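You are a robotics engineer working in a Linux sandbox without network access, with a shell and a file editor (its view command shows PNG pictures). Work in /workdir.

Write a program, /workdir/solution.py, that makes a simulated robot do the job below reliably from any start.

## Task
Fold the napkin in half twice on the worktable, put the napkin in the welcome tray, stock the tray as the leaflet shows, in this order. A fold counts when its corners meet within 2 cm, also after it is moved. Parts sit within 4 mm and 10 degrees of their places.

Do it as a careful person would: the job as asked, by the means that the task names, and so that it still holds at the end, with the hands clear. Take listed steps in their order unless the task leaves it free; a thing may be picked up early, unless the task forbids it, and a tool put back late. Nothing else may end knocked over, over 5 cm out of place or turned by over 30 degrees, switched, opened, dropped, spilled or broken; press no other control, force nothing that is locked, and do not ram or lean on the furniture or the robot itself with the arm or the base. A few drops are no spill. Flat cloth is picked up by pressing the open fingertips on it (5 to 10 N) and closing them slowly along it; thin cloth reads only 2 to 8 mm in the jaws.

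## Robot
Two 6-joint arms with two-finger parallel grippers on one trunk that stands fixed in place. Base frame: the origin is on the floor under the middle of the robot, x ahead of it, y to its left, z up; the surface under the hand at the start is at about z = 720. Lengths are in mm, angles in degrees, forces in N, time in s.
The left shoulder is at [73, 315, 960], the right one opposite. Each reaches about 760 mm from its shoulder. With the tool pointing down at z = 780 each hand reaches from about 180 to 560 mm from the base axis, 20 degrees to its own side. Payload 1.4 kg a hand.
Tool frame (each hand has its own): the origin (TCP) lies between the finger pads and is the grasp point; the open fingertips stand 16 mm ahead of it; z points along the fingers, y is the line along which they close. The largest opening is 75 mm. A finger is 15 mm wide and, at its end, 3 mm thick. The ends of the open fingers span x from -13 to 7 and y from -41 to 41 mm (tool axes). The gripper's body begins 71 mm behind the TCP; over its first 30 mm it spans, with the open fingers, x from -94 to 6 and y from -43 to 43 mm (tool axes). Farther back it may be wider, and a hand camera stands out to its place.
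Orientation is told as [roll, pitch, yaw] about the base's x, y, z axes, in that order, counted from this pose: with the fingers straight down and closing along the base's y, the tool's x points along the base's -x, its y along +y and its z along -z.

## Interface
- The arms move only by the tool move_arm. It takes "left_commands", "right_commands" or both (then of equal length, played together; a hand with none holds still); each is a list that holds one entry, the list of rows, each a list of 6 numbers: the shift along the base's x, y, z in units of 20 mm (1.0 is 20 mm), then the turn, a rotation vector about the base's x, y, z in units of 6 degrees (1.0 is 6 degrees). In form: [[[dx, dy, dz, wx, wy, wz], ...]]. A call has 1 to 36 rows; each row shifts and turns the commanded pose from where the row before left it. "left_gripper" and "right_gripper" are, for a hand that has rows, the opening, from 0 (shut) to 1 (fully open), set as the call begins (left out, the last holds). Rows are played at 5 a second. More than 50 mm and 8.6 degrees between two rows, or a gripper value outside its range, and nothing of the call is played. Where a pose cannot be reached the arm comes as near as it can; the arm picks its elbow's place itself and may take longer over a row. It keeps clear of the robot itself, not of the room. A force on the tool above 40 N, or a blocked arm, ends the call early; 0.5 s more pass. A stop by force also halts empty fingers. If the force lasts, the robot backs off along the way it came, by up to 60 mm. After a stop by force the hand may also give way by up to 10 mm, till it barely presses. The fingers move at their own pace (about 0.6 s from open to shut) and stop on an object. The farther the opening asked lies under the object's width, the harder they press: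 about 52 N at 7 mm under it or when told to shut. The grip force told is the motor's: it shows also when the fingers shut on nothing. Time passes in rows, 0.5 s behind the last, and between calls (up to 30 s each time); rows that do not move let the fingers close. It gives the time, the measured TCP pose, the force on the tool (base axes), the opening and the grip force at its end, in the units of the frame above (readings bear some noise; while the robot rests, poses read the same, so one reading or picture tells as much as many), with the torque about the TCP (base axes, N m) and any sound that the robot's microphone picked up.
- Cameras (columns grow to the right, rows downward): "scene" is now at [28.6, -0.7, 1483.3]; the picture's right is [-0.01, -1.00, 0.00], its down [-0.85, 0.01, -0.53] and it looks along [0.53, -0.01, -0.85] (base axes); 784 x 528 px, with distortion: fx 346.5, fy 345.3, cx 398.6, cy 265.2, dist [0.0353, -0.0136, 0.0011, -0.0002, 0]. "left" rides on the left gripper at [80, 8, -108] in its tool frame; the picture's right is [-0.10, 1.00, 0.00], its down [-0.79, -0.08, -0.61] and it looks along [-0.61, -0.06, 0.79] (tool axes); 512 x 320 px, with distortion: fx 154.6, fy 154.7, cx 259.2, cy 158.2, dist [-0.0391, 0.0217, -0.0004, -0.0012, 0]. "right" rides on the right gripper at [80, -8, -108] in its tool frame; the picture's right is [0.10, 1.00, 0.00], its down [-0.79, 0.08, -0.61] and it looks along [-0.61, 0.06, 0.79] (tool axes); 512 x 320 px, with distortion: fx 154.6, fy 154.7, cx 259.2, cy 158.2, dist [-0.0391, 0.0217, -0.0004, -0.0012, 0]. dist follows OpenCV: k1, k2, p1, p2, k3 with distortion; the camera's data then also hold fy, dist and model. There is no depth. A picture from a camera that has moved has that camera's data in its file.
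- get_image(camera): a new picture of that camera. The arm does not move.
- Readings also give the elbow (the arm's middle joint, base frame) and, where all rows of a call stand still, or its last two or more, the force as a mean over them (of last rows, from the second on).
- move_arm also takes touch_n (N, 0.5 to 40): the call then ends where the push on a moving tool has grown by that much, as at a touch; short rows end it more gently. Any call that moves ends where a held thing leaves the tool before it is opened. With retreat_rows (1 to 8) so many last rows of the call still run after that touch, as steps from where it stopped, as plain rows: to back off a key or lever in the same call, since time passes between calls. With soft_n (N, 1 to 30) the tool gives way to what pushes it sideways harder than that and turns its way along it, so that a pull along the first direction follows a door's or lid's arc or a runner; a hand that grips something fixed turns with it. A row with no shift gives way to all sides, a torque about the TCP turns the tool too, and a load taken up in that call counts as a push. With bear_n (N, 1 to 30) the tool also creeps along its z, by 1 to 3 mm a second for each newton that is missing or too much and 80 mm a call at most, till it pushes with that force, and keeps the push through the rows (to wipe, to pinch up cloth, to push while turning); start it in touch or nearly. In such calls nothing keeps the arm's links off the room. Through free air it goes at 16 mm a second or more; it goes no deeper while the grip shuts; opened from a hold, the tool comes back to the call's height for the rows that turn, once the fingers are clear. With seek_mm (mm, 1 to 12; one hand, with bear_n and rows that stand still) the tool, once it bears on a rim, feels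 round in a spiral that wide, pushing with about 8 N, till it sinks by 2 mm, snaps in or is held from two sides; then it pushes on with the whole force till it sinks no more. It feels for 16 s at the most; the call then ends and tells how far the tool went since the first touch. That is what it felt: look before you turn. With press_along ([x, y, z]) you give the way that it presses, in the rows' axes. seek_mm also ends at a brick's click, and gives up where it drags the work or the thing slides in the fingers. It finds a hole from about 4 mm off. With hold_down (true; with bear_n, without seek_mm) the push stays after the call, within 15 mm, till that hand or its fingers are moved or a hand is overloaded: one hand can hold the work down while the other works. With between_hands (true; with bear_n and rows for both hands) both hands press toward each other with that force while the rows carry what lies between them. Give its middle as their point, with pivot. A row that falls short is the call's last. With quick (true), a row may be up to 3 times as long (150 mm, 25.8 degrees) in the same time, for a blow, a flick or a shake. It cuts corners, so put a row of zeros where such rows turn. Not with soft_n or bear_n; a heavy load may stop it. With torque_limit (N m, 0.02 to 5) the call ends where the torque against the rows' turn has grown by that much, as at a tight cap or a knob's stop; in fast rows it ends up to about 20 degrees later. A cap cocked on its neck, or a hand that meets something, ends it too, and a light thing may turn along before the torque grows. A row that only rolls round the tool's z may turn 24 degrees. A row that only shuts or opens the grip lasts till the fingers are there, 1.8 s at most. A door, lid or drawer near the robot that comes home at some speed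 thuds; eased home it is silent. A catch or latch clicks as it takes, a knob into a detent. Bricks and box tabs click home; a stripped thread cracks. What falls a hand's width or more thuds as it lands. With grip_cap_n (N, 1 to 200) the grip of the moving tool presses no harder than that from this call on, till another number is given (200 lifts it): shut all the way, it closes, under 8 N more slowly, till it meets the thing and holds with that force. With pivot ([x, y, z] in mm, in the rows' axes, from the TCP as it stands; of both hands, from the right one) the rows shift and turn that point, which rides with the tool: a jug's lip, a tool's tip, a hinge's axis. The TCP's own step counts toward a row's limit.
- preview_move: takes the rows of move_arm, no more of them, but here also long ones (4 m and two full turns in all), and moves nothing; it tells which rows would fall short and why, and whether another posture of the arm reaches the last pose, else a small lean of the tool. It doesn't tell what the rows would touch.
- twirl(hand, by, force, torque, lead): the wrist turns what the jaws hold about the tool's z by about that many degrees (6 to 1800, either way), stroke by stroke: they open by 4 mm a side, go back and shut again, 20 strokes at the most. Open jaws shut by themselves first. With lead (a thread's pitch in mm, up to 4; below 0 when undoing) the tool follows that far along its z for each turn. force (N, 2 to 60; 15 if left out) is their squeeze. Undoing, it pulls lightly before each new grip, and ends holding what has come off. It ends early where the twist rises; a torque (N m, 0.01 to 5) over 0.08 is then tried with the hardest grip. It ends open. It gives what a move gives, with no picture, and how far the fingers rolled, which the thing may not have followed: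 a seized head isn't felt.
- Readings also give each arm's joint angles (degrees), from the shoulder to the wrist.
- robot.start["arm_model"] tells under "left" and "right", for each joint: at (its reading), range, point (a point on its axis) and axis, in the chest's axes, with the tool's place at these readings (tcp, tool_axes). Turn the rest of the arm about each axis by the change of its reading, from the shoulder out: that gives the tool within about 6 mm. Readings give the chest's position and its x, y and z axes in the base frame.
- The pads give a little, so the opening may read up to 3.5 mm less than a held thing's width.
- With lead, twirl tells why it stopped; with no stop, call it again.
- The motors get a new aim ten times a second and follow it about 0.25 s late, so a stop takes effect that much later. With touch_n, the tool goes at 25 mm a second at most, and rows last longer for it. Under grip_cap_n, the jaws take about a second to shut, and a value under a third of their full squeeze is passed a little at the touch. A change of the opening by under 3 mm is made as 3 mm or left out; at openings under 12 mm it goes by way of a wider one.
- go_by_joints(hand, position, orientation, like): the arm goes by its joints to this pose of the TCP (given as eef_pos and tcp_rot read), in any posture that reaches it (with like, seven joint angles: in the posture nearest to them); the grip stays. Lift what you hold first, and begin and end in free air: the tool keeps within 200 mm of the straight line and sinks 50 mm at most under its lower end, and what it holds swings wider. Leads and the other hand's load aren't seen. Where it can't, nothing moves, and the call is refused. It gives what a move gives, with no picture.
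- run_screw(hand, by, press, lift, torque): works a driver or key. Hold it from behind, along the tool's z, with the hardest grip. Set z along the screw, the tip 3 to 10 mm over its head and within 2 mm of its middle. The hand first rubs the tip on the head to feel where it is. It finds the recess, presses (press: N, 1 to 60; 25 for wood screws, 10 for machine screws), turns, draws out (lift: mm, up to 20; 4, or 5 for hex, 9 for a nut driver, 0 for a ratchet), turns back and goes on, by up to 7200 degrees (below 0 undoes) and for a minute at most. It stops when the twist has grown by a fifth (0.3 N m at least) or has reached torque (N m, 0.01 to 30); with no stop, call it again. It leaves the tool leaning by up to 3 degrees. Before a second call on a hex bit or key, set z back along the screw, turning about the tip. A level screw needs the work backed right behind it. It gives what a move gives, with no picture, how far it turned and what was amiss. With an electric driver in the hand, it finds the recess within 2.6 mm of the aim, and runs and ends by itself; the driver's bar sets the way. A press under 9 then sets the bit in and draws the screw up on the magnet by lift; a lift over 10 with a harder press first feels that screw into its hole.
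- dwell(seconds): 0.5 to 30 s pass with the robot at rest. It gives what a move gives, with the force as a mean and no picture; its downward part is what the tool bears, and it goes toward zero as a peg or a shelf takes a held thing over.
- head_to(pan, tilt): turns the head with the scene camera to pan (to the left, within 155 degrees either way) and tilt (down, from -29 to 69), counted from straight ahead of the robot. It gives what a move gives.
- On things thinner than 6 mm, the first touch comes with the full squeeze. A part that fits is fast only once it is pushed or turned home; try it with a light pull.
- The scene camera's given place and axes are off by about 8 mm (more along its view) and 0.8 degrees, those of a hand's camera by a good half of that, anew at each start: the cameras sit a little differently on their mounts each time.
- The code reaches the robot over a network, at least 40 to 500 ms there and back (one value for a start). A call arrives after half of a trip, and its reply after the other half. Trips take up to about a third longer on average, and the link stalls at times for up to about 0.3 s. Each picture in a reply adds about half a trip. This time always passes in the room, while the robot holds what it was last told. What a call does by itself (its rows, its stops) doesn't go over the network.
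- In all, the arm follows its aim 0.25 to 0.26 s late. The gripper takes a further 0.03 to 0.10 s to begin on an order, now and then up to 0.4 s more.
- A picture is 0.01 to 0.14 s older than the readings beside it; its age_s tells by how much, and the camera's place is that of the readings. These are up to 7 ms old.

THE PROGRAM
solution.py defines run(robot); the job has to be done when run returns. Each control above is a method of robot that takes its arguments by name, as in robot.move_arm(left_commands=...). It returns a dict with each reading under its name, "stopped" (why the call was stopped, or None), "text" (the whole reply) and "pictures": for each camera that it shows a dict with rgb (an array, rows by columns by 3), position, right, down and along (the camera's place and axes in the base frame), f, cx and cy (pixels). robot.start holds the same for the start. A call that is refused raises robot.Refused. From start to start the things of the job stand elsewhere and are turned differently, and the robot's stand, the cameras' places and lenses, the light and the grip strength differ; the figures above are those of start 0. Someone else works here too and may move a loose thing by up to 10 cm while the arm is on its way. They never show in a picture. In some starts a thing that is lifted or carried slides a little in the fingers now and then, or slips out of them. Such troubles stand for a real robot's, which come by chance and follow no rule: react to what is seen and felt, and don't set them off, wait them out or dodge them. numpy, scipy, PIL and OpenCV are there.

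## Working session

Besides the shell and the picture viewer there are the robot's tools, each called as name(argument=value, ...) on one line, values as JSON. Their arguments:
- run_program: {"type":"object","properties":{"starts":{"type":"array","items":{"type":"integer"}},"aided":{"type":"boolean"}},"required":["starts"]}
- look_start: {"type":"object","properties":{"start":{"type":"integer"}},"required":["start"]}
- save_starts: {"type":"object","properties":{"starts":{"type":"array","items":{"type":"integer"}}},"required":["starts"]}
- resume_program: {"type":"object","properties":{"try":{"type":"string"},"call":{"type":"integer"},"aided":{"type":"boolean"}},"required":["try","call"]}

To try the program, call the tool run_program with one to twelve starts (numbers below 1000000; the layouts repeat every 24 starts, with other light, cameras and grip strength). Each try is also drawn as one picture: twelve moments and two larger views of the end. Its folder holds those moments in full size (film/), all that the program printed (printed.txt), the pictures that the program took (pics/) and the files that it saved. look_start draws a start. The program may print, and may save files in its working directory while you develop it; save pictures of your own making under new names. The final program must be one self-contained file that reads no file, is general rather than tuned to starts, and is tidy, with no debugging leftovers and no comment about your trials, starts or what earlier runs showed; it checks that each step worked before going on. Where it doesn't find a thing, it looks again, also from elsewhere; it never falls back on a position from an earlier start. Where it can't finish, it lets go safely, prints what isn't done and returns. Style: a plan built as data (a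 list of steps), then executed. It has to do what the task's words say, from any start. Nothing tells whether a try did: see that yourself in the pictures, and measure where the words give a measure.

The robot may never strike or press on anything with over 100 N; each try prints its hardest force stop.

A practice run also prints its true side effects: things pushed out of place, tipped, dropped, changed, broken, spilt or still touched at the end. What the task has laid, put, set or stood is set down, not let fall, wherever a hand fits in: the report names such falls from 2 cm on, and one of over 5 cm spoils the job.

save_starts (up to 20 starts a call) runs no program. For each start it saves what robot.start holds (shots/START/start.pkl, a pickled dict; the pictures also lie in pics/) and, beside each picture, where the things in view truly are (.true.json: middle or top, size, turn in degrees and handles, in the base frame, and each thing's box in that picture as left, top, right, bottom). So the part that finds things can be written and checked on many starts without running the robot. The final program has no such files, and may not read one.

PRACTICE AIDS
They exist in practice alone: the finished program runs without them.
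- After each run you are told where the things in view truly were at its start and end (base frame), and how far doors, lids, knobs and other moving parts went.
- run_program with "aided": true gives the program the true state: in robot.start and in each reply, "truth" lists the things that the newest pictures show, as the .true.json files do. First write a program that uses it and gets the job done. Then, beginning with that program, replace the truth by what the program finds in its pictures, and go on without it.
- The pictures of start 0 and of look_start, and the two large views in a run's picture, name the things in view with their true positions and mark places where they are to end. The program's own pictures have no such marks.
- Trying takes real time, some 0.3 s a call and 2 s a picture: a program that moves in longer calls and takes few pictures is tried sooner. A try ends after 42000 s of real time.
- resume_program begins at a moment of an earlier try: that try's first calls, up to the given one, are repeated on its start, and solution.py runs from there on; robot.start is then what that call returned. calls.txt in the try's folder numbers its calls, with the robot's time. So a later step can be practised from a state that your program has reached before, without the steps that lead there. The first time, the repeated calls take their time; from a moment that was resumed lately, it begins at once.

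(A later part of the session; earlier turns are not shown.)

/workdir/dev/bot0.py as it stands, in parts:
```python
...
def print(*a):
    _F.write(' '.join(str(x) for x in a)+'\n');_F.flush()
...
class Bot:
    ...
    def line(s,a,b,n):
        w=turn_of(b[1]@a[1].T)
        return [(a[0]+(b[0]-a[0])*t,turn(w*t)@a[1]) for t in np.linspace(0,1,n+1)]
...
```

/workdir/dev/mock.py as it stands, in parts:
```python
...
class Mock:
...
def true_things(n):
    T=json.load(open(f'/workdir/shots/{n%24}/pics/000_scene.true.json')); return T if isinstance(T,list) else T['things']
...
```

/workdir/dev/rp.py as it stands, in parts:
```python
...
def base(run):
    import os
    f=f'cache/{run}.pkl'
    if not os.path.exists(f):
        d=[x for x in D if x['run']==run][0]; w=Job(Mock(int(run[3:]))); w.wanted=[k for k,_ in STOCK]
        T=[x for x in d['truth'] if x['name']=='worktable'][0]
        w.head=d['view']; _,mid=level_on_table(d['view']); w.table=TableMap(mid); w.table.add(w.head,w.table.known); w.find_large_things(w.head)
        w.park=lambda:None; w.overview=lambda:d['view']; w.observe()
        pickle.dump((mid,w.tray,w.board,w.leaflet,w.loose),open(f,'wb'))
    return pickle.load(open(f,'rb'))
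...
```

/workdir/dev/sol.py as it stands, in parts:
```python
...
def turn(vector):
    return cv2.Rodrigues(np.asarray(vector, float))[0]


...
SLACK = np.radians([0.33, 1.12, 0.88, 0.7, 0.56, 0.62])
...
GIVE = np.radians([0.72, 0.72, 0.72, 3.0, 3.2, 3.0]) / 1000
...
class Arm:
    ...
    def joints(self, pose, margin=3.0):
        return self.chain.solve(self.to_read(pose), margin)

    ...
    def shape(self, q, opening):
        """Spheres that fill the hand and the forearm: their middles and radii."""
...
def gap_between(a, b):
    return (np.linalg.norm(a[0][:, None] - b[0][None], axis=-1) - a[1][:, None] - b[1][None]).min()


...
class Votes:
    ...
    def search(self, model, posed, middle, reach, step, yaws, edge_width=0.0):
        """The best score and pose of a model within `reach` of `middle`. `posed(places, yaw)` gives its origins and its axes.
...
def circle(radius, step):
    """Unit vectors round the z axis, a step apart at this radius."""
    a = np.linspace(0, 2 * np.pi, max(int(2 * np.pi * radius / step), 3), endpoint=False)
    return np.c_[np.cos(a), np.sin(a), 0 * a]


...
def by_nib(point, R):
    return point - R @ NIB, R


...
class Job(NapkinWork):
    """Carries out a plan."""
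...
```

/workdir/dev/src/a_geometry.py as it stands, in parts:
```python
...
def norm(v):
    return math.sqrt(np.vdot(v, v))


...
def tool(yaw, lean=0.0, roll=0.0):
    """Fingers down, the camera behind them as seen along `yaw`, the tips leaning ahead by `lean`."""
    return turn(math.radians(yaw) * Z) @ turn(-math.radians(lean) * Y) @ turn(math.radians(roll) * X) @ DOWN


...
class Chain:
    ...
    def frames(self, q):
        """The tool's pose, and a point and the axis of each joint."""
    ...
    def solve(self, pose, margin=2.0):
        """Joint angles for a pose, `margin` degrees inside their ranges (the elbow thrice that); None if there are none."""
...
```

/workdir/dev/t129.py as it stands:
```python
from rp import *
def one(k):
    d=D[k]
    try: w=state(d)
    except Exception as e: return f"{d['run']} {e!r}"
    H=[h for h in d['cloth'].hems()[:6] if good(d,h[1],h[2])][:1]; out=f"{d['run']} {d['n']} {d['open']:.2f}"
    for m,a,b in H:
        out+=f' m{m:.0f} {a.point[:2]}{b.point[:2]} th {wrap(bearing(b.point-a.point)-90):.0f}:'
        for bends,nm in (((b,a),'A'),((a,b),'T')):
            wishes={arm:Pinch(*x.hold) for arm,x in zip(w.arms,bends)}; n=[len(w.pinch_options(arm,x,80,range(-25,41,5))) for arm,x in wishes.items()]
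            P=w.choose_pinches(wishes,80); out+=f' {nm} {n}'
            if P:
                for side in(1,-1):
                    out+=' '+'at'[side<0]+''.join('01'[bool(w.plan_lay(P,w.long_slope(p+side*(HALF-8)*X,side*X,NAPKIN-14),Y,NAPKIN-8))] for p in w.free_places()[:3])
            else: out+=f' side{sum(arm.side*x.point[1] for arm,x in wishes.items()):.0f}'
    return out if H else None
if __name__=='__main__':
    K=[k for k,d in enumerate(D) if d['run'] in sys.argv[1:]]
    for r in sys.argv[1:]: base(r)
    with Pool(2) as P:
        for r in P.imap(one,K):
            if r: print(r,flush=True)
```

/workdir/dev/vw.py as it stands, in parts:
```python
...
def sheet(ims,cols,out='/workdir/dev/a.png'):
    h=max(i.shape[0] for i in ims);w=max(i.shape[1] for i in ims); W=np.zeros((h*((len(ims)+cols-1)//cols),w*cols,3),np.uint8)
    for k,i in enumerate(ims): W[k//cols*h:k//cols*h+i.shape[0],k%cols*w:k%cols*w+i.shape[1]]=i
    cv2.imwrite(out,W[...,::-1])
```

```bash
cd /workdir/dev; sed -i "s/_,mid=level_on_table(d\['view'\])/_,mid=level_on_table(d['view'],50)/" rp.py; time python t129.py 084875 084884 084877 2>&1 | tail -50
```

```text
Traceback (most recent call last):
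  File "/workdir/dev/t129.py", line 19, in <module>
    for r in sys.argv[1:]: base(r)
                           ~~~~^^^
  File "/workdir/dev/rp.py", line 15, in base
    w.park=lambda:None; w.overview=lambda:d['view']; w.observe()
                                                     ~~~~~~~~~^^
  File "/workdir/dev/hl.py", line 49, in obs
    y=truth('welcome tray'); STATE['pics'][-1].update(parts=list(map(replace,s.loose)),cloth=s.cloth,tray=s.tray)
                             ~~~~~~~~~~~~~^^^^
IndexError: list index out of range
real	0m7.448s
user	0m7.110s
sys	0m0.559s
```

```bash
cd /workdir/dev; sed -i "s/w.overview=lambda:d\['view'\]; w.observe()/w.overview=lambda:d['view']; hl._obs(w)/" rp.py; time python t129.py 084875 084884 084877 2>&1 | tail -50
```

```text
084875 172 0.52 m201 [440. -69.][695. -68.] th -90: A [0, 51] side17 T [34, 0] side-17
084875 231 0.58 m221 [530. 148.][425. -78.] th 155: A [33, 0] side-203 T [6, 51] a111 t000
084875 252 0.50 m289 [648. 155.][453. -18.] th 132: A [48, 0] side-151 T [7, 51] a101 t000
084875 272 0.50 m219 [469.   0.][ 671. -182.] th -132: A [0, 50] side-153 T [49, 7] a111 t000
084875 293 0.53 m216 [422. -18.][ 644. -150.] th -121: A [0, 50] side-115 T [48, 11] a111 t000
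084875 311 0.44 m205 [582. 116.][339.  37.] th 108: A [51, 4] side-63 T [23, 51] a101 t000
084875 331 0.90 m248 [ 677. -146.][649. 111.] th 6: A [8, 7] a111 t000 T [0, 0] side-231
084875 351 0.87 m237 [ 674. -131.][677. 111.] th -1: A [4, 7] a111 t000 T [0, 0] side-221
084875 371 0.84 m295 [ 432. -123.][ 710. -112.] th -88: A [0, 51] side12 T [24, 0] side-12
084875 384 0.84 m309 [ 424. -130.][ 701. -123.] th -89: A [0, 51] side2 T [25, 1] side-2
084877 65 0.46 m107 [455. -63.][564. 197.] th -23: A [45, 51] a000 t111 T [51, 0] side-208
084877 140 0.43 m203 [ 268. -121.][497.  58.] th -52: A [51, 34] a000 t001 T [38, 29] side-143
084877 155 0.44 m182 [377. -57.][570. 170.] th -40: A [50, 51] a000 t001 T [51, 0] side-195
084877 266 0.41 m141 [357. -43.][549. 147.] th -45: A [47, 51] a000 t001 T [51, 9] side-155
084877 335 0.44 m-2 [552. 158.][300.  38.] th 116: A [38, 6] side-106 T [47, 38] a000 t001
084884 39 0.53 m143 [633.  81.][375. -43.] th 116: A [51, 0] side-113 T [0, 51] side113
084884 59 0.66 m301 [594. -33.][320.  71.] th 69: A [43, 24] a000 t111 T [9, 46] side-93
084884 75 0.40 m247 [ 575. -192.][400.  31.] th 38: A [47, 50] a000 t111 T [0, 51] side-185
084884 148 0.35 m78 [ 589. -179.][401.   7.] th 45: A [51, 49] a000 t111 T [0, 51] side-153
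084884 284 0.63 m196 [571.   4.][308. -32.] th 98: A [40, 24] a000 t111 T [13, 40] a000 t111
084884 386 0.45 m137 [ 590. -205.][460.  66.] th 25: A [47, 33] a000 t111 T [0, 36] side-239
084884 404 0.60 m201 [ 331. -175.][ 579. -150.] th -84: A [0, 51] side20 T [32, 43] a000 t111
084884 435 0.65 m116 [ 534. -179.][480.  87.] th 11: A [14, 51] a000 t111 T [2, 9] side-238
084884 457 0.62 m296 [ 307. -151.][ 580. -123.] th -84: A [3, 42] a000 t111 T [41, 29] a000 t111
real	0m36.352s
user	0m48.909s
sys	0m1.102s
```

```bash
cd /workdir/dev; grep -n "def make_room" -A42 src/l_parts.py | head -90; grep -n "class Tray" -A48 src/f_things.py src/e_models.py | cut -d- -f3- | head -75; grep -n "class Board" -A22 src/*.py | cut -d- -f3-; grep -n "class Leaflet" -A22 src/*.py | cut -d- -f3-
```

```text
484:    def make_room(self, place, but=None):
485-        """Takes the part that is nearest to a place, of those that can be taken, out of the way."""
486-        wishes = [np.array([self.table.low[0] + x, y, TABLE_Z]) for x, y in ((130, 440), (110, 0), (110, 250))]
487-        wish = next(wish for wish in wishes if norm(wish - place) > 220)
488-        for part in sorted(self.loose, key=lambda part: norm(part.middle - place) + 3 * max(130 - norm(part.middle - wish), 0))[:4]:
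489-            if part is not but and self.make(part, functools.partial(self.way_aside, part, wish)):
490-                return
491-        raise Trouble('nothing can be taken out of the way')
492-
493-    def stock(self, kind, pocket):
494-        """Brings a part of a kind into its pocket."""
495-        complaint = Trouble(f'the {kind.name} does not get into its pocket')
496-        for _ in range(14):
497-            try:
498-                self.observe()
499-                part = min((part for part in self.loose if part.kind is kind), default=None,
500-                           key=lambda part: norm(part.middle - self.middle) - 1e3 * (self.tray.hull.distance(part.pose[0]) < 0))
501-                first([part], f'the {kind.name} is not seen')
502-                if norm(flat(part.middle - Tray.seat(self.tray.rack, pocket)[0])) < 12 and self.is_in_pocket(kind, pocket):
503-                    self.loose.remove(part)
504-                    self.count_seated(kind, pocket)
505-                elif not self.make(part, functools.partial(self.next_move, part, pocket)):
506-                    self.make_room(part.middle, part)
507-            except Trouble as trouble:
508-                complaint = trouble
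509-                HOOK('trouble', trouble)
510-            if pocket in self.seated:
511-                return
512-        raise complaint
513-
514-    def check_stock(self):
515-        """Takes a last look at the tray, with the hands away from it."""
516-        self.observe()
517-        view = self.overview()
518-        for pocket, kind in self.seated.items():
519-            part = Part(kind, Tray.seat(self.tray.rack, pocket))
520-            HOOK('final', part.fitted(view, np.array([2, 2, 0.1, 0.1, 0.1, 3]), reaches=(1.5, 1.5)).scored(Votes(view, self.table, 22)), pocket)
src/f_things.py:69:class Tray(Flat):
    """The welcome tray. In its own axes x runs along the rack's rows and y points to the rack."""
    COLOUR, KEY, REACH = 'rack', np.array([0, (RACK_START + TRAY_HALF[1]) / 2, RACK_Z]), 60
    YAWS = range(0, 180, 10), range(180, 360, 10)
    RACK = rectangle(-TRAY_HALF[0], TRAY_HALF[0], RACK_START, TRAY_HALF[1])

    @classmethod
    @functools.cache
    def whole_skin(cls, step):
        skin = patch(cls.RACK, RACK_Z * Z, X, Y, 'rack', step / 2)
        for x, y, r in POCKETS:
            skin.normals[np.hypot(*(skin.points[:, :2] - [x, y]).T) < r - 3] *= 0
            skin.colours[np.hypot(*(skin.points[:, :2] - [x, y]).T) < r - 3] = 'wood'
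        return skin

    @classmethod
    def skin(cls, eye, step):
        return cls.whole_skin(step)

    @classmethod
    def edges(cls, eye, step=3.0):
        """The rack's outline and the rims of its pockets as seen from a point: where a wall shows, its foot instead."""
        lines = strokes(np.array(cls.RACK) @ [X, Y] + RACK_Z * Z, 2 * step)
        lines = np.concatenate([lines, np.cross(lines[:, 1], Z)[:, None]], axis=1)
        ways = np.vstack([circle(r, step) for _, _, r in POCKETS])
        middles = np.array([(x, y, RACK_Z, r) for x, y, r in POCKETS for _ in circle(r, step)])
        rims = np.stack([middles[:, :3] + middles[:, 3:] * ways, np.cross(Z, ways), -ways], axis=1)
        edges = np.vstack([lines, rims])
        return edges[((eye - edges[:, 0]) * edges[:, 2]).sum(1) < 0.1 * np.linalg.norm(eye - edges[:, 0], axis=1), :2]

    @property
    def bed(self):
        return self.at(0, RACK_START - BED_LONG / 2, BED_Z)

    @property
    def rack(self):
        """The pose of the middle of the rack's top."""
        return self.at(*self.KEY), self.axes

    @property
    def hull(self):
        return self.box(*np.outer(TRAY_HALF, (-1, 1)).ravel(), RIM_Z)

    def rack_seen(self, view, guess, hidden_by, shifts=(0,)):
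        """The rack's pose near a guess as a hand's picture shows it, and how well it fits."""
        edges = self.edges((view.p - guess[0]) @ guess[1] + self.KEY) - [self.KEY, 0 * Z]
        return max((fit_edges(view, edges, shifted(guess, flat(shift)), np.array([5, 5, 3, 1, 1, 3]), reaches=(5, 4, 3, 2, 1.5, 1.5), hidden_by=hidden_by)
                    for shift in itertools.product(shifts, repeat=2)), key=lambda fit: fit[1])

src/f_things.py:133:class Board(Flat):
    """The pantry board on which the parts wait."""
    COLOUR, KEY, REACH = 'felt', BOARD_Z * Z, 84
    YAWS = [range(-180, 0, 10)]
    FELT = rectangle(*np.outer(BOARD_HALF - 6, (-1, 1)).ravel())

    @classmethod
    @functools.cache
    def whole_skin(cls, step):
        return patch(cls.FELT, BOARD_Z * Z, X, Y, 'felt', step)

    @classmethod
    def skin(cls, eye, step):
        return cls.whole_skin(step)

    @classmethod
    def edges(cls, eye):
        return strokes(np.array(cls.FELT) @ [X, Y] + BOARD_Z * Z, 6)

    def floor(self, points):
        """The height on which things stand at these points."""
        return np.where((np.abs(((points - self.centre) @ self.axes)[..., :2]) < BOARD_HALF + 8).all(-1), BOARD_Z, TABLE_Z)

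src/f_things.py:160:class Leaflet(Flat):
    """The leaflet, which leans back from its lower edge."""
    COLOUR, KEY, REACH = 'paper', (TABLE_Z + 4) * Z + LEAFLET_SIZE[1] / 2 * LEAFLET_UP, 156
    YAWS = [range(-130, -49, 8)]
    SHEET = rectangle(*np.outer(LEAFLET_SIZE, (-0.5, 0.5)).ravel())

    @classmethod
    @functools.cache
    def whole_skin(cls, step):
        w, h = np.array(LEAFLET_SIZE) / 2
        strips = [(-w, w, -h, 40 - h, 'paper'), (-w, 40 - w, 40 - h, h, 'paper'), (w - 40, w, 40 - h, h, 'paper'), (-w, w, -h - 40, -h, 'not paper'),
                  (-w - 40, -w, -h, h, 'not paper'), (w, w + 40, -h, h, 'not paper')]
        return joined(patch(rectangle(*box), cls.KEY, X, LEAFLET_UP, colour, step) for *box, colour in strips)

    @classmethod
    def skin(cls, eye, step):
        return cls.whole_skin(step)

    @classmethod
    def edges(cls, eye):
        return strokes(np.array(cls.SHEET) @ [X, LEAFLET_UP] + cls.KEY, 10)

    def solids(self):
```

```bash
cd /workdir/dev; python - <<'E'
from mock import *
T=true_things(11)
for t in T: print({k:v for k,v in t.items() if k not in('box','own_corners')})
E
```

```text
{'name': 'napkin', 'centre': [457.0, -60.0, 742.0], 'corners': [[454.0, 39.0, 728.0], [414.0, -121.0, 762.0], [503.0, -140.0, 725.0], [512.0, -7.0, 746.0]], 'top_z': 780.0, 'lies_open': 0.2}
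{'name': 'worktable', 'top': [660.0, -105.0, 720.0], 'size': [1230.0, 800.0], 'yaw': -90.0}
{'name': 'welcome tray', 'top': [479.0, -417.0, 726.0], 'size': [212.0, 214.0], 'yaw': 9.0}
{'name': 'welcome tray', 'centre': [470.0, -355.0, 734.0], 'size': [228.0, 356.0, 28.0], 'yaw': 9.0, 'tilt': 0, 'foot_top_z': [720.0, 748.0]}
{'name': 'schnapps flask', 'centre': [687.0, 217.0, 740.0], 'size': [40.0, 40.0, 122.0], 'yaw': 87.0, 'tilt': 90, 'foot_top_z': [713.0, 767.0]}
{'name': 'cranberry jam jar', 'centre': [570.0, 190.0, 753.0], 'size': [40.0, 40.0, 48.0], 'yaw': -90.0, 'tilt': 0, 'foot_top_z': [729.0, 777.0]}
{'name': 'apricot jam jar', 'centre': [331.0, 94.0, 740.0], 'size': [40.0, 40.0, 48.0], 'yaw': -5.0, 'tilt': 90, 'foot_top_z': [711.0, 769.0]}
{'name': 'little honey jar', 'centre': [262.0, 205.0, 739.0], 'size': [40.0, 40.0, 48.0], 'yaw': 94.0, 'tilt': 93, 'foot_top_z': [714.0, 763.0]}
{'name': 'pewter cup', 'centre': [495.0, 270.0, 751.0], 'size': [36.0, 35.0, 44.0], 'yaw': -90.0, 'tilt': 0, 'foot_top_z': [729.0, 773.0]}
{'name': 'pewter cup', 'centre': [420.0, 270.0, 751.0], 'size': [36.0, 35.0, 44.0], 'yaw': -90.0, 'tilt': 0, 'foot_top_z': [729.0, 773.0]}
{'name': 'souvenir cow bell', 'centre': [420.0, 190.0, 757.0], 'size': [32.0, 32.0, 56.0], 'yaw': -90.0, 'tilt': 0, 'foot_top_z': [729.0, 785.0]}
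{'name': 'wooden heart', 'centre': [416.0, 369.0, 730.0], 'size': [38.0, 22.0, 60.0], 'yaw': 180.0, 'tilt': 99, 'foot_top_z': [714.0, 745.0]}
{'name': 'pantry board', 'centre': [460.0, 230.0, 724.0], 'size': [170.0, 300.0, 9.0], 'yaw': -90.0, 'tilt': 0, 'foot_top_z': [720.0, 729.0]}
```

```bash
cd /workdir/dev; cat > t130.py <<'E'
from mock import *
ims=[]; S=3.0
from vw import sheet
for n in range(24):
    T=true_things(n); im=np.full((230,370,3),255,np.uint8); near=[t for t in T if t['name']=='worktable'][0]['top'][0]-400
    f=lambda p:(int((555-p[1])/S),int((860-p[0])/S))
    def poly(P,c,w=1): cv2.polylines(im,[np.array([f(p) for p in P])],True,c,w)
    cv2.line(im,f((near,555)),f((near,-555)),(0,0,0),1); cv2.line(im,f((170,0)),f((860,0)),(220,220,220),1)
    for t in T:
        if t['name']=='napkin': cv2.circle(im,f(t['centre']),20,(255,0,0),1)
        elif 'centre' in t and 'size' in t:
            R=turn(np.radians(t['yaw'])*Z); h=np.array(t['size'])/2; c=np.array(t['centre'])
            if t['name']=='welcome tray':
                poly([c+R@(h*[a,b,0]) for a,b in((1,1),(1,-1),(-1,-1),(-1,1))],(160,80,0),2); poly([c+R@np.array([a*h[0],b,0]) for a,b in((1,50),(-1,50),(-1,178),(1,178))],(160,80,0))
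            elif 'board' in t['name'] or 'leaf' in t['name']: poly([c+R@(h*[a,b,0]) for a,b in((1,1),(1,-1),(-1,-1),(-1,1))],(100,100,100))
            else: cv2.circle(im,f(c),7 if t['tilt']<45 or 'flask' not in t['name'] else 16,(0,150,0) if t['tilt']<45 else (0,0,255),-1)
    poly([(near+22,-146),(near+22,146),(near+314,146),(near+314,-146)],(255,150,255))
    cv2.putText(im,f'{n}',(3,14),0,.5,(0,0,0),2); ims.append(im)
sheet(ims,4)
E
python t130.py
```

```text
(no output)
```

View /workdir/dev/a.png

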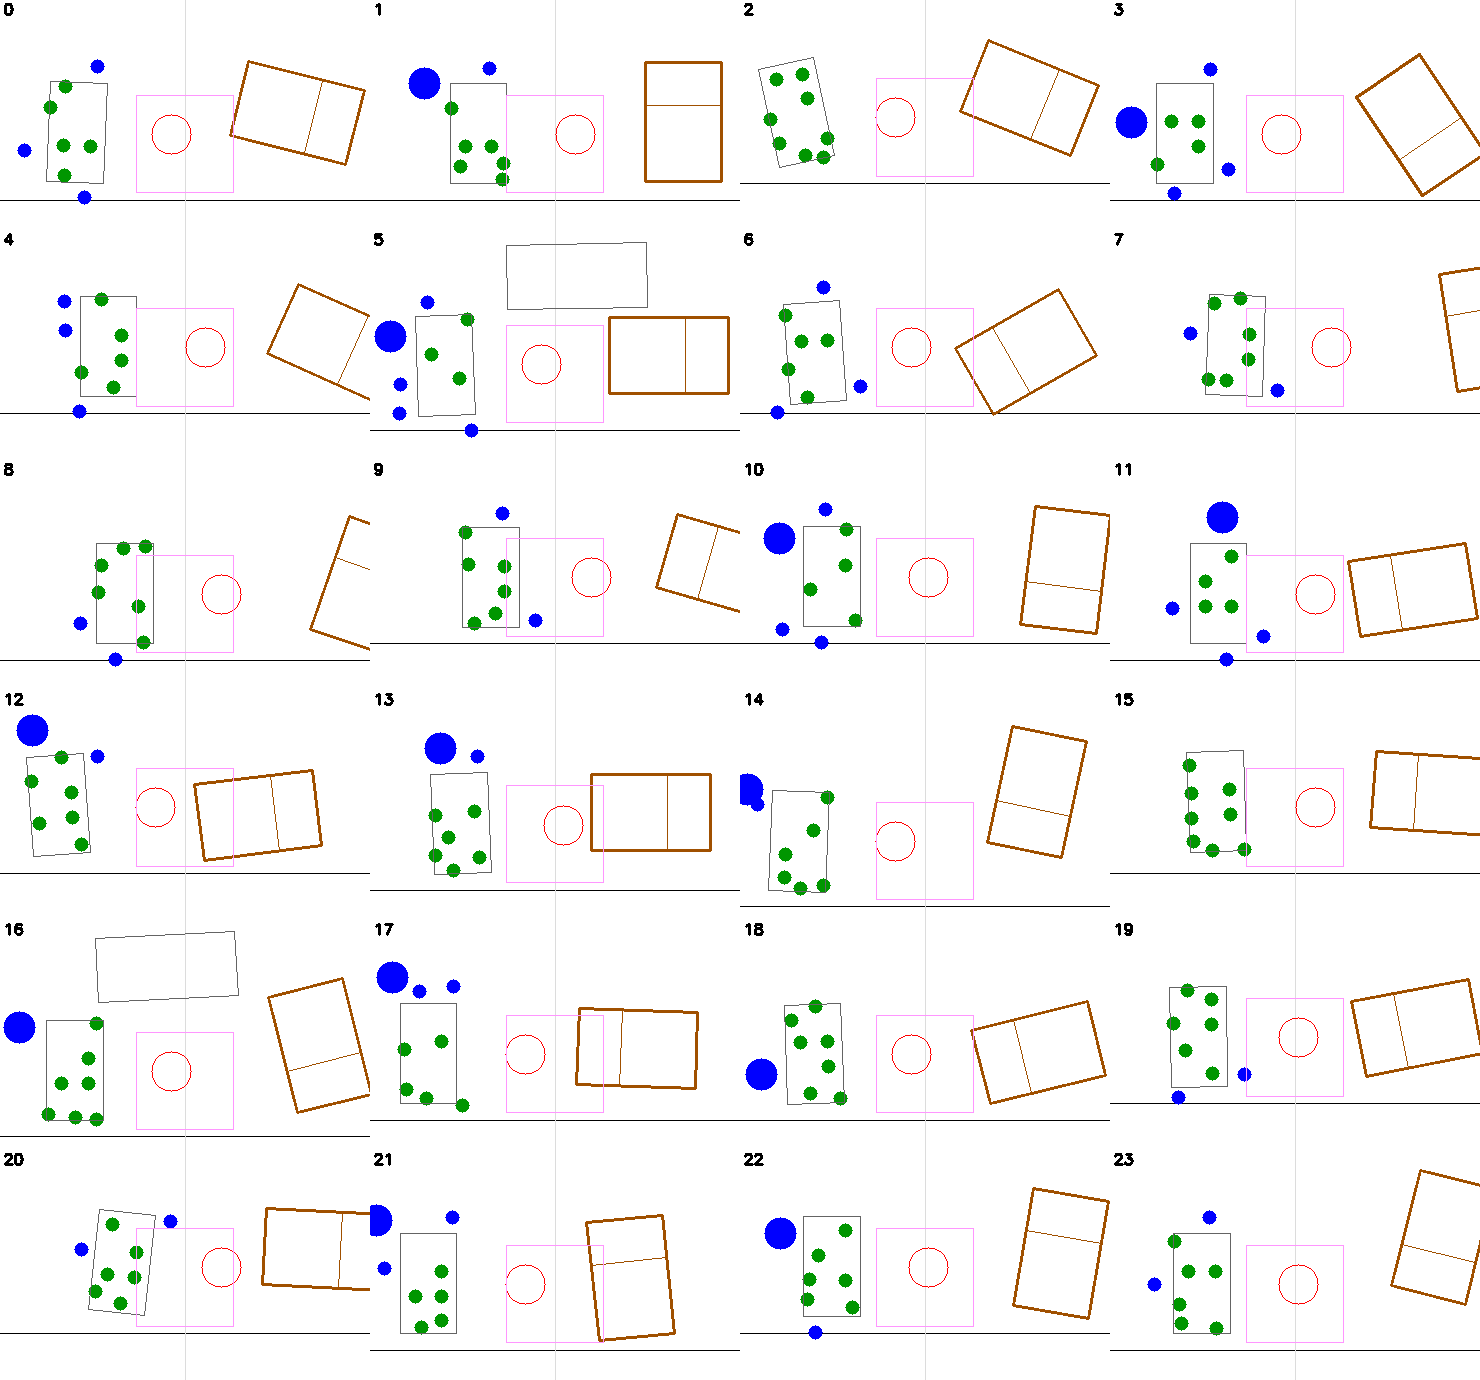

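```bash
cd /workdir/runs; grep -n -B9 -A5 "stopped" 084_start877/log.txt | cut -c1-210 | head -50; sed -n 197,201p 084_start877/calls.txt | cut -c1-300
```

```text
68-[175 573s 1190r]   look left fit 0.77 innov [-1.6 -1.6 -0.3] [ 0.7 -0.1  0.6] resid [-0.3 -0.2  0.2] at [328.6 180.  801.9] [-109.8   29.8   -2.1] mount [-0.1  4.  -7.3] 0.90
69-[176 573s 1191r]   look right fit 0.91 innov [ 4.5 -4.3 -1.6] [ 0.1  0.4 -0. ] resid [ 0.1 -0.1  0. ] at [364.1  63.2 800.8] [-25.6  -2.    0.4] mount [-4.2 -5.5 -8.9] 0.92
70-[180 587s 1219r]   grip left 2.0 41.3N nib [344.4 170.9 719.5] [-113.1   29.7    3.6] F [-0.5 -0.3 11.2] right 2.5 17.3N nib [366.2  78.3 720.5] [-24.8  -0.2   3. ] F [ 1.3  1.2 11.2]
71-[186 604s 1273r]   grip left 30.0 0.1N nib [445.8 126.8 745.7] [-102.2   -3.8   42.3] F [ 0.2 -0.3  1.5] right 30.2 0.0N nib [447.3 -14.6 732.2] [-46.2  19.6  46.5] F [-1.4 -0.1  2.8]
72-[187 606s 1277r] TROUBLE the hands cannot hold the napkin there ['spread', 'lay', 'carry', 'holding']
73-[190 616s 1285r] OBSERVE cpu 1.1 tray [ 0.7 -0.8] -0.1 [492.0, -287.0] 180.0
74-[190 616s 1285r] CLOTH area 0.21 sides [204.  71. 196. 124.] blunt [19.  9.  2. 20.] gaps [157, 131, 38, 19, 119, 168] xy 168 z [1, 1, 1, 16]
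75-[190 616s 1306r] PLAN 11 [('r', array([470., -91., 720.]), 112, -10)]
76-[193 648s 1326r]   look right fit 0.91 innov [ 0.4 -0.8  0.6] [ 0.2 -0.1  0.2] resid [ 0. -0. -0.] at [465.4 -87.3 800.3] [112.1 -10.3  -0.1] mount [-4.2 -5.5 -8.9] 0.92
77:[199 656s 1348r]    stopped stopped in row 1 (right hand): the force on the tool passed its limit at 98 N (the readings are from after the stop); the commanded pose is now the measured one
78-[199 656s 1348r]   grip right 6.5 0.2N nib [477.6 -85.4 722.5] [112.4 -12.2  -1.7] F [0.6 0.4 5.1]
79-[200 658s 1353r]   grip right 1.5 59.1N nib [475.8 -86.8 723.5] [112.5 -12.4  -1.2] F [0.3 1.1 2.4]
80-[206 680s 1411r]   grip right 29.5 0.0N nib [554.1 -63.9 733.8] [109.5   1.2  -6.3] F [2.1 0.9 0.2]
81-[211 691s 1423r] OBSERVE cpu 1.2 tray [ 0.7 -0.8] -0.1 [492.0, -287.0] 180.0
82-[211 691s 1423r] CLOTH area 0.27 sides [179. 158. 172. 101.] blunt [ 5. 11. 13.  1.] gaps [70, 78, 66, 65, 127, 57] xy 126 z [1, 1, 17, 29]
--
135-[357 1191s 2418r]   look left fit 0.80 innov [-1.4 -4.3  0.4] [ 0.5 -0.1  0.5] resid [-0.3 -0.9  0. ] at [288.9 141.9 799.6] [-79.6  -0.7  -1.5] mount [-0.1  4.  -7.3] 0.90
136-[358 1191s 2418r]   look right fit 0.62 innov [-0.1  3.1  0.5] [-0.1  0.  -0.2] resid [-0.2  1.6  0.3] at [ 308.1 -110.4  802.9] [58.3 13.8  1.1] mount [-4.2 -5.5 -8.9] 0.92
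137-[361 1204s 2457r]   grip left 6.2 39.0N nib [285.9 149.  718.8] [-80.6  -0.4  -1.7] F [-1.4 -1.3 12.6] right 6.0 14.9N nib [ 310.2 -106.6  721.4] [59.2 15.5  0.7] F [-3.3 -1.3 18.2]
138-[368 1229s 2541r]   grip left 29.8 0.0N nib [301.3 184.  723.7] [-84.5   0.4   0.2] F [1.5 1.  0.9] right 30.2 0.1N nib [301.6 -87.9 724.4] [56.   0.8  0.3] F [-0.2 -0.1  2. ]
139-[372 1239s 2551r] OBSERVE cpu 1.2 tray [ 0.6 -0.8] -0.1 [492.0, -287.0] 180.0
140-[372 1239s 2551r] CLOTH area 0.43 sides [227. 272.  91. 220.] blunt [ 3. 11.  3.  2.] gaps [199, 149, 122, 211, 113, 254] xy 254 z [5, 1, 1, 0]
141-[372 1239s 2564r] PLAN 21 [('l', array([307., 159., 720.]), -98, 15), ('r', array([ 379., -100.,  720.]), 106, 0)]
142-[375 1261s 2576r]   look left fit 0.75 innov [-0.8 -4.3  3. ] [0.6 0.2 0.8] resid [-0.4 -1.1  0.7] at [305.2 157.5 801.3] [-96.6  13.7  -2.2] mount [-0.1  4.  -7.3] 0.90
143-[376 1261s 2577r]   look right fit 0.82 innov [ 0.4 -0.3  0.2] [-0.  -0.2  0. ] resid [ 0. -0.  0.] at [ 373.4 -103.9  807.4] [104.9   1.3   0.6] mount [-4.2 -5.5 -8.9] 0.92
144:[380 1268s 2586r]    stopped stopped in row 3 (right hand): the force on the tool passed its limit at 40 N (the readings are from after the stop); the commanded pose is now the measured one
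145-[382 1275s 2603r]   grip left 7.0 35.1N nib [309.7 162.2 719.4] [-97.2  14.    0.1] F [-1.2  0.4  8.1] right 0.0 43.7N nib [ 387.6 -108.   743.6] [105.5  -4.3  -1.8] F [-3.8  0.5 29.2]
146-[384 1280s 2616r]   grip left 30.2 0.1N nib [318.9 154.1 752.2] [-99.4  15.5   2.9] F [ 0.   0.  -2.5] right 30.0 0.2N nib [ 350.7 -110.8  732.9] [109.5  12.9 -38. ] F [ 0.4 -0.9  1.9]
147-[385 1281s 2618r] TROUBLE the napkin is not in the fingers ['spread', 'lay', 'pinch', 'check_held']
148-[388 1290s 2625r] OBSERVE cpu 1.2 tray [ 0.8 -0.9] -0.2 [492.0, -287.0] 180.0
149-[388 1290s 2625r] CLOTH area 0.44 sides [229. 279. 100. 218.] blunt [ 1. 25.  1.  2.] gaps [198, 148, 120, 206, 114, 253] xy 253 z [5, 1, 1, 2]
197 653.5 s move_arm
198 655.5 s move_arm
199 656.5 s move_arm
200 658.2 s move_arm
201 659.7 s move_arm
```

```bash
cd /workdir/runs; grep -h -B4 -A2 "stopped" 084_start870/log.txt | cut -c1-200 | head -40; for r in 864 878 883 884; do echo == $r; grep -h -B2 -A2 "stopped" 084_start$r/log.txt | cut -c1-220 | head -24; done
```

```text
[362 831s 1158r]   MISS press left op 44 -3.9 amp 0.16 believed 0.0 along -3.8 z 1.2 roll -0.9
[362 831s 1158r]   MISS press right op 44 -3.4 amp 0.16 believed -6.3 along -1.7 z 0.6 roll -0.6
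[370 840s 1181r]   MISS press left op 44 4.8 amp 0.17 believed 8.3 along -2.8 z 0.4 roll -0.6
[370 840s 1181r]   MISS press right op 44 -2.7 amp 0.17 believed -2.1 along -2.4 z -0.9 roll -0.9
[372 844s 1188r]    stopped stopped in row 3 (left hand): the force on the tool passed its limit at 65 N (the readings are from after the stop); the commanded pose is now the measured one
[373 845s 1189r]   grip left 44.4 0.1N nib [565.9 187.  724.4] [-90.5   9.2  -1.9] F [-4.8  0.9  0.3] right 44.0 0.0N nib [568.3 -67.3 742.3] [90.3 25.1 -1.8] F [1.9 1.2 0.4]
[374 847s 1191r] TROUBLE stopped in row 3 (left hand): the force on the tool passed its limit at 65 N (the readings are from after the stop); the commanded pose is now the measured one ['press', 'hove
[377 856s 1199r] OBSERVE cpu 1.2 tray [-1.3  1.6] 0.1 [494.0, -302.0] 30.0
[377 856s 1199r] CLOTH area 0.98 sides [292. 277. 291. 297.] blunt [ 7. 13.  7. 11.] gaps [284, 288, 291, 248, 385, 400] xy 400 z [1, 1, 1, 2]
--
[385 873s 1216r]   MISS hover left op 44 -2.3 amp 0.23 believed 0.4 along 0.6 z 12.4 roll -0.1
[389 877s 1219r]   MISS hover right op 44 5.8 amp 0.19 believed 4.9 along -2.5 z 12.1 roll 1.3
[396 885s 1230r]   MISS press left op 44 -0.0 amp 0.14 believed 2.8 along -3.0 z -0.6 roll -0.4
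[396 885s 1230r]   MISS press right op 44 3.5 amp 0.14 believed 3.1 along -5.0 z -1.8 roll 0.9
[401 893s 1249r]    stopped stopped in row 6 (right hand): the force on the tool passed its limit at 43 N (the readings are from after the stop); the commanded pose is now the measured one
[402 894s 1253r]   grip left 44.4 0.1N nib [568.7 188.1 722. ] [-90.3  10.   -0.4] F [-0.6 -0.2  0.7] right 44.0 0.0N nib [572.4 -62.7 733.1] [90.3 25.4 -1.6] F [-3.1 -2.2  1.1]
[403 895s 1255r]    ! left hand out of reach, approached as far as the arm can: row 2 (row 2: the arm can't take that pose from this posture; short by 10.0 mm and 1.0 degrees)
[404 897s 1257r] TROUBLE stopped in row 6 (right hand): the force on the tool passed its limit at 43 N (the readings are from after the stop); the commanded pose is now the measured one ['pinch', 'pre
[407 906s 1265r] OBSERVE cpu 1.0 tray [-1.1  1.6] 0.2 [494.0, -302.0] 30.0
[407 906s 1265r] CLOTH area 0.98 sides [292. 278. 290. 297.] blunt [ 8. 15.  6. 12.] gaps [284, 288, 291, 250, 385, 400] xy 400 z [1, 1, 1, 2]
== 864
[400 994s 1973r]    ! right hand out of reach, approached as far as the arm can: row 1 (row 1: the arm would meet the other arm; short by 20.0 mm and 2.0 degrees)
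[403 998s 1980r]    ! left hand out of reach, approached as far as the arm can: row 2 (row 2: the arm would meet the other arm; short by 4.0 mm and 0.0 degrees)
[404 999s 1981r]    stopped stopped in row 2 (left hand): the arm was blocked (arm near the other arm); the commanded pose is now the measured one
[406 1009s 2000r]   grip left 2.1 51.9N nib [307.  -76.1 721. ] [-141.3   -1.1    2.8] F [ 0.1  0.4 10.7] right 3.2 9.6N nib [552.6 -71.2 719.5] [-47.3   9.3   1.5] F [ 2.9  0.6 11.8]
[407 1011s 2004r]    ! left hand out of reach, approached as far as the arm can: row 4 (row 4: the arm would meet the other arm; short by 5.0 mm and 1.0 degrees)
== 878
[66 159s 242r]   look right fit 0.80 innov [-2.4 -8.3 -5.2] [-0.8  0.5 -0.1] resid [ 0.  -0.1  0.1] at [525.7 131.1 799.4] [52.6 34.8 -0.3] mount [5.1 0.5 0.5] 0.97
[72 174s 285r]   grip left 0.2 52.4N nib [367.6 186.  720.6] [-66.4  15.   -0.1] F [-2.4  0.4 14.1] right 3.0 8.6N nib [526.9 152.8 720.7] [50.5 36.2  3.3] F [-3.7 -2.8 13.8]
[73 177s 292r]    ! stopped in row 7 (left hand): the held thing left the tool; the commanded pose is now the measured one
[73 177s 292r]    stopped stopped in row 7 (left hand): the held thing left the tool; the commanded pose is now the measured one
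[74 178s 295r]   grip left 30.0 0.0N nib [366.7 188.7 746.2] [-65.9  15.3   0.5] F [-0.8 -0.3  0.3] right 29.8 0.1N nib [535.3 130.7 729.6] [51.9 33.1 -1.9] F [ 0.1 -0.1  0.2]
[75 180s 298r] TROUBLE stopped in row 7 (left hand): the held thing left the tool; the commanded pose is now the measured one ['lay', 'pinch', 'move', 'follow']
[78 188s 307r] OBSERVE cpu 1.1 tray [ 1.5 -0.2] 0.6 [554.0, -336.0] 78.0 cup 321 [25.3 21.1  0. ] tilt 86/86
[78 188s 307r] CLOTH area 0.82 sides [281. 193. 291. 316.] blunt [16.  1.  8. 11.] gaps [257, 295, 291, 141, 267, 389] xy 389 z [1, 6, 1, 1]
--
[175 467s 887r]   look left fit 0.38 innov [ 10.9  17.4 -10.3] [-3.2 -1.  -1.5] resid [ 10.9  17.4 -10.3] at [ 522.4 -113.5  805.2] [-62.7  30.3  -0.1] mount [ 1.9 -0.9 -4.3] 0.97
[176 467s 889r]   look right fit 0.82 innov [-2.4  1.8 -1. ] [ 0.3 -0.2  0.1] resid [-0.  0. -0.] at [ 346.7 -168.3  800.9] [61.5 14.4  0.9] mount [5.1 0.5 0.5] 0.97
[182 478s 906r]    ! stopped in row 1 (right hand): the held thing left the tool; the commanded pose is now the measured one
[182 478s 906r]    stopped stopped in row 1 (right hand): the held thing left the tool; the commanded pose is now the measured one
[182 478s 906r]   grip left 2.0 51.6N nib [ 525.7 -126.5  734.6] [-63.1  32.7  -0.7] F [-1.8  2.1  4.3] right 1.5 52.6N nib [ 351.6 -169.1  721.1] [62.1 14.7 -0.2] F [-0.9 -0.8  6.5]
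[183 479s 909r]   grip left 2.0 52.0N nib [ 525.3 -127.5  735.4] [-63.1  32.8  -0.7] F [-1.   1.3  1.4] right 1.5 52.0N nib [ 351.8 -168.9  721.3] [62.1 14.8 -0.2] F [-1.2 -0.4  3.2]
--
[382 1028s 1968r]   look right fit 0.81 innov [-3.1 -2.4 -0.5] [-0.2  0.4 -0.2] resid [ 0.  -0.1  0.1] at [552.7 -92.9 806.4] [-20.9  10.1   0.3] mount [5.1 0.5 0.5] 0.97
[386 1042s 1993r]   grip left 2.8 9.9N nib [535.2 140.7 718.1] [53.4 -0.2  0.4] F [-4.2  2.7 10.8] right 1.2 8.0N nib [552.2 -92.3 717.9] [-20.4   9.5  -0.3] F [ 2.1  1.9 13.1]
[390 1051s 2015r]    ! stopped in row 3 (right hand): the held thing left the tool; the commanded pose is now the measured one
[390 1051s 2015r]    stopped stopped in row 3 (right hand): the held thing left the tool; the commanded pose is now the measured one
[392 1058s 2032r]   grip left 29.5 0.1N nib [385.9  14.4 738.7] [ 36.    7.7 -12.9] F [0.2 1.5 2.2] right 30.0 0.0N nib [ 365.6 -123.9 1057.9] [-26.2  11.7  16.7] F [ 0.   0.  -1.2]
[393 1059s 2036r] TROUBLE stopped in row 3 (right hand): the held thing left the tool; the commanded pose is now the measured one ['stretch', 'carry', 'move', 'follow']
[396 1065s 2042r] OBSERVE cpu 1.2 tray [ 1.5 -0.2] 0.6 [554.0, -336.0] 78.0 cup 316 [25.3 21.1  0. ] tilt 86/86
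[396 1065s 2042r] CLOTH area 0.16 sides [134.  92. 102. 156.] blunt [17. 15.  2. 12.] gaps [30, 57, 35, 71, 17, 74] xy 70 z [9, 38, 5, 1]
== 883
[197 464s 950r]    ! left hand out of reach, approached as far as the arm can: row 1 (row 1: the arm would meet the other arm; short by 11.0 mm and 1.0 degrees)
[197 464s 950r]    ! right hand out of reach, approached as far as the arm can: row 1 (row 1: the arm would meet the other arm; short by 13.0 mm and 1.0 degrees)
[197 464s 950r]    stopped stopped in row 1 (left hand): the arm was blocked (forearm on the other arm); the commanded pose is now the measured one
[197 464s 950r] TROUBLE stopped in row 1 (left hand): the arm was blocked (forearm on the other arm); the commanded pose is now the measured one ['approach', 'travel', 'go_over', 'follow']
[199 470s 956r] OBSERVE cpu 2.0 tray [0.1 0.5] 0.4 [537.0, -367.0] 11.0 heart 385 [-2.2 -4.7 -5.2] tilt 99/81
[199 470s 956r] CLOTH area 0.51 sides [290. 143. 260. 175.] blunt [ 5. 10.  8.  9.] gaps [289, 276, 71, 23, 261, 308] xy 308 z [3, 4, 1, 1]
== 884
[407 1238s 2382r]    ! left hand out of reach, approached as far as the arm can: row 18 (row 18: the arm would meet the other arm; short by 22.0 mm and 0.0 degrees)
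[407 1238s 2382r]    ! right hand out of reach, approached as far as the arm can: row 18 (row 18: the arm would meet the other arm; short by 10.0 mm and 1.0 degrees)
[407 1238s 2382r]    stopped stopped in row 18 (left hand): the arm was blocked (arm near the other arm); the commanded pose is now the measured one
[415 1251s 2391r]    ! right hand out of reach, approached as far as the arm can: row 8 (row 8: the arm would meet the other arm; short by 11.0 mm and 1.0 degrees)
[417 1253s 2393r]   look left fit 0.71 innov [ 1.1 -2.5 -1.5] [ 0.2 -0.3 -0.2] resid [ 0.1 -0.3  0.1] at [ 345.4 -154.6  794.4] [-106.4   28.7   -1. ] mount [  8.7   1.8 -11.2] 0.84
```

```bash
cd /workdir/dev; grep -n "class Chain" -A75 src/a_geometry.py | cut -d- -f2- | grep -v '^\s*$' | head -90; cat > t131.py <<'E'
from mock import *
np.set_printoptions(precision=1,suppress=True)
w=Job(Mock(6))
for a,p,y in ((w.left,[565.9,187,735],[-90.5,9.2,-1.9]),(w.right,[572.4,-62.7,733],[90.3,25.4,-1.6]),(w.right,[477.6,-85.4,722.5],[112.4,-12.2,-1.7]),(w.right,[400,-100,722.5],[0,0,0])):
    pose=by_nib(np.array(p),tool(*y)); q=a.chain.solve(pose,-10)
    at,_,P,A=a.chain.frames(q); J=np.vstack([np.cross(A,at-P).T,A.T]); M=np.linalg.inv(J.T)[:3]*(SLACK/GIVE)
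    print(np.degrees(q),np.linalg.norm(M,axis=0),max(norm(M@s) for s in itertools.product((-1,1),repeat=6)))
print(gap_between(w.left.shape(w.left.joints(by_nib(np.array([565.9,187,735]),tool(-90.5,9.2,-1.9))),44),w.right.shape(w.right.joints(by_nib(np.array([568.3,-67.3,742.3]),tool(90.3,25.1,-1.8))),44)))
E
python t131.py
```

```text
98:class Chain:
    """An arm's kinematics: a swing, three joints in an upright plane, a bend and a roll."""
    def __init__(self, model, chest):
        P = np.array(model['point'], float)[JOINTS] + chest
        A = np.array([unit(a) for a in np.array(model['axis'], float)[JOINTS]])
        p = np.array(model['tcp'], float) + chest
        R = Rotation.from_matrix(np.array(model['tool_axes']).T).as_matrix()
        for i, a in enumerate(np.radians(model['at'])[JOINTS]):
            back = turn(-a * A[i])
            P[i + 1:] = P[i] + (P[i + 1:] - P[i]) @ back.T
            A[i + 1:] = A[i + 1:] @ back.T
            p, R = P[i] + back @ (p - P[i]), back @ R
        P[1:, 1] = P[0, 1]
        P[5, 2] = P[4, 2]
        self.P, self.A, self.p, self.R = P, np.round(A), p, R
        self.links = [complex(b[2] - a[2], b[0] - a[0]) for a, b in ((P[1], P[2]), (P[2], P[3]), (P[3], P[5]))]
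        self.low, self.high = np.radians(np.array(model['range'])[JOINTS]).T
        self.base = flat(P[0])
    def frames(self, q):
        """The tool's pose, and a point and the axis of each joint."""
        R, t = np.eye(3), np.zeros(3)
        P, A = np.zeros((6, 3)), np.zeros((6, 3))
        for i in range(6):
            P[i], A[i] = R @ self.P[i] + t, R @ self.A[i]
            R = R @ turn(q[i] * self.A[i])
            t = P[i] - R @ self.P[i]
        return R @ self.p + t, R @ self.R, P, A
    def pose(self, q):
        return self.frames(q)[:2]
    def nearest(self, pose, q, margin=4.0):
        """Joint angles near `q` that reach a pose's place as well as they can, and its orientation next."""
        def gaps(q):
            p, R = self.pose(q)
            return np.r_[p - pose[0], 60 * turn_of(R @ pose[1].T)]
        low, high = self.low + np.radians(margin) * np.array([1, 1, 3, 1, 1, 1]), self.high - np.radians(margin)
        return least_squares(gaps, np.clip(q, low + 1e-3, high - 1e-3), bounds=(low, high), xtol=1e-3).x
    def solve(self, pose, margin=2.0):
        """Joint angles for a pose, `margin` degrees inside their ranges (the elbow thrice that); None if there are none."""
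        R = pose[1] @ self.R.T
        wrist = pose[0] + R @ (self.P[5] - self.p)
        swing = math.atan2(wrist[1] - self.base[1], wrist[0] - self.base[0])
        M = turn(-swing * Z) @ R
        s = self.A[4][0]
        pitch, bend, roll = math.atan2(s * M[0, 1], s * M[2, 1]), math.acos(clamp(M[1, 1])), math.atan2(s * M[1, 0], -s * M[1, 2])
        upper, fore, hand = self.links
        aim = complex(wrist[2] - self.P[1][2], math.hypot(*(wrist - self.base)[:2]) + self.base[0] - self.P[1][0])
        aim -= hand * cmath.exp(1j * pitch)
        cosine = (abs(aim) ** 2 - abs(upper) ** 2 - abs(fore) ** 2) / (2 * abs(upper * fore))
        elbow = math.acos(clamp(cosine)) - cmath.phase(fore / upper)
        shoulder = cmath.phase(aim / (upper + fore * cmath.exp(1j * elbow)))
        q = np.array([swing * self.A[0][2], shoulder, elbow, math.remainder(pitch - shoulder - elbow, math.tau), bend, roll])
        room = math.radians(margin)
        inside = (q >= self.low + room).all() and (q <= self.high - room).all() and elbow >= self.low[2] + 3 * room
        return q if inside and abs(cosine) < 1 else None
class View:
    """A picture with its camera."""
    def __init__(self, picture):
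        self.rgb = picture['rgb']
        self.p = np.array(picture['position'], float)
        axes = np.array([picture['right'], picture['down'], picture['along']], float)
        self.R = Rotation.from_matrix(axes.T).as_matrix()
        self.K = np.array([[picture['f'], 0, picture['cx']], [0, picture['fy'], picture['cy']], [0, 0, 1.0]])
        self.dist = np.array(picture['dist'], float)
    def placed(self, p, R):
        view = copy.copy(self)
        view.p, view.R = p, R
[ 14.6  76.9  32.8  69.9  80.6 -76.1] [ 0.9 18.1 28.7  2.8  0.   0.4] 49.41360313187922
[ 22.   80.7  26.2  61.5  67.2 -65.6] [ 0.8 27.4 43.8  4.3  0.1  0.4] 75.40747165745803
[ 37.5  63.7  67.3  50.6 102.2 -74.9] [ 1.   7.3 10.5  1.2  0.   0.4] 18.42312236614228
[27.2 52.7 85.8 41.4 90.  27.2] [1.  6.2 8.1 1.  0.  0.5] 14.243893627565988
114.20293706470557
```

```bash
cd /workdir/runs; python - <<'E'
import glob,re,collections
n=0;R=[]
for f in sorted(glob.glob('0[4-8]*/log.txt')):
    L=open(f).read().split('\n'); n+=sum('  grip ' in l and bool(re.search(r'(left|right) [0-9]\.[0-9] ',l)) for l in L)
    for i,l in enumerate(L):
        m=re.search(r'^\[(\d+) .*stopped stopped in row (\d+) \((\w+) hand\): the force on the tool passed its limit at (\d+)',l)
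        if m:
            nx=L[i+1]; R.append((int(m[4]),f[:3]+f[9:12],m[1],m[2],m[3],'GRIP '+nx.split('grip')[1][:60] if nx.startswith('['+m[1]+' ') and 'grip' in nx else nx[18:90]))
print(n,'pinches',len(R))
for r in sorted(R,reverse=True)[:40]: print(*r)
E
```

```text
1290 pinches 19
98 084877 199 1 right GRIP  right 6.5 0.2N nib [477.6 -85.4 722.5] [112.4 -12.2  -1.7] 
65 084870 372 3 left  grip left 44.4 0.1N nib [565.9 187.  724.4] [-90.5   9.2  -1.9] F [-4.8
59 083857 164 3 left CK left honey jar ypl [ 9. -0.  0.] w 40 pad 0.0 open 64 cost 0.2 err [ 
58 067640 33 1 right GRIP  left 49.7 0.0N nib [515.   83.3 716. ] [ 3.6  9.1 -8. ] F [
57 067634 190 1 left GRIP  left 27.0 0.1N nib [339.5  95.2 722.5] [-26.6   2.2  -2.4] 
54 067662 169 1 right GRIP  left 49.8 0.0N nib [506.  122.  719.4] [-22.4  -0.4   0.4] 
54 057261 120 2 right  grip left 29.8 0.1N nib [285.5 210.9 722.9] [35.6 -1.1 -0.5] F [ 0.   1
51 057250 64 4 left rip left 37.6 0.0N nib [568.2 126.8 722.9] [-90.7   9.9  -0.4] F [-5.5  
49 060554 90 1 right GRIP  left 30.4 0.1N nib [341.2 168.4 728. ] [-26.4   1.5   0.5] 
46 057247 198 2 left  grip left 30.0 0.1N nib [340.5 -66.9 720. ] [-90.4   1.    1.7] F [-0.2
45 060546 47 5 left rip left 49.7 0.0N nib [567.1 182.8 730.8] [55.5  5.2 -0.6] F [-5.7  1.4
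43 084870 401 6 right  grip left 44.4 0.1N nib [568.7 188.1 722. ] [-90.3  10.   -0.4] F [-0.6
43 067628 174 21 left  grip left 29.5 0.0N nib [430.3   0.4 749.5] [-92.8  60.6   9.9] F [ 0.7
41 075720 11 1 right GRIP  left 6.3 1.2N nib [368.4 145.3 719.7] [-74.8  46.5  -0.5] F
40 084877 380 3 right   grip left 7.0 35.1N nib [309.7 162.2 719.4] [-97.2  14.    0.1] F [-1.
40 083840 448 3 right   inhand fit 0.54 shift [-1.6  0.2  0.2] turn [ 1.7 -0.5  0.5] err [ -0.
40 074730 182 1 left GRIP  left 1.5 59.2N nib [429.6  13.1 722.4] [-45.5  30.5   0.1] 
40 057250 179 1 right GRIP  left 6.1 1.3N nib [ 556.3 -128.2  722.3] [-21.  42.  -1.] F
40 040196 126 1 right GRIP  left 1.9 51.3N nib [ 562.4 -121.1  720.3] [-42.   41.8  -1.
```

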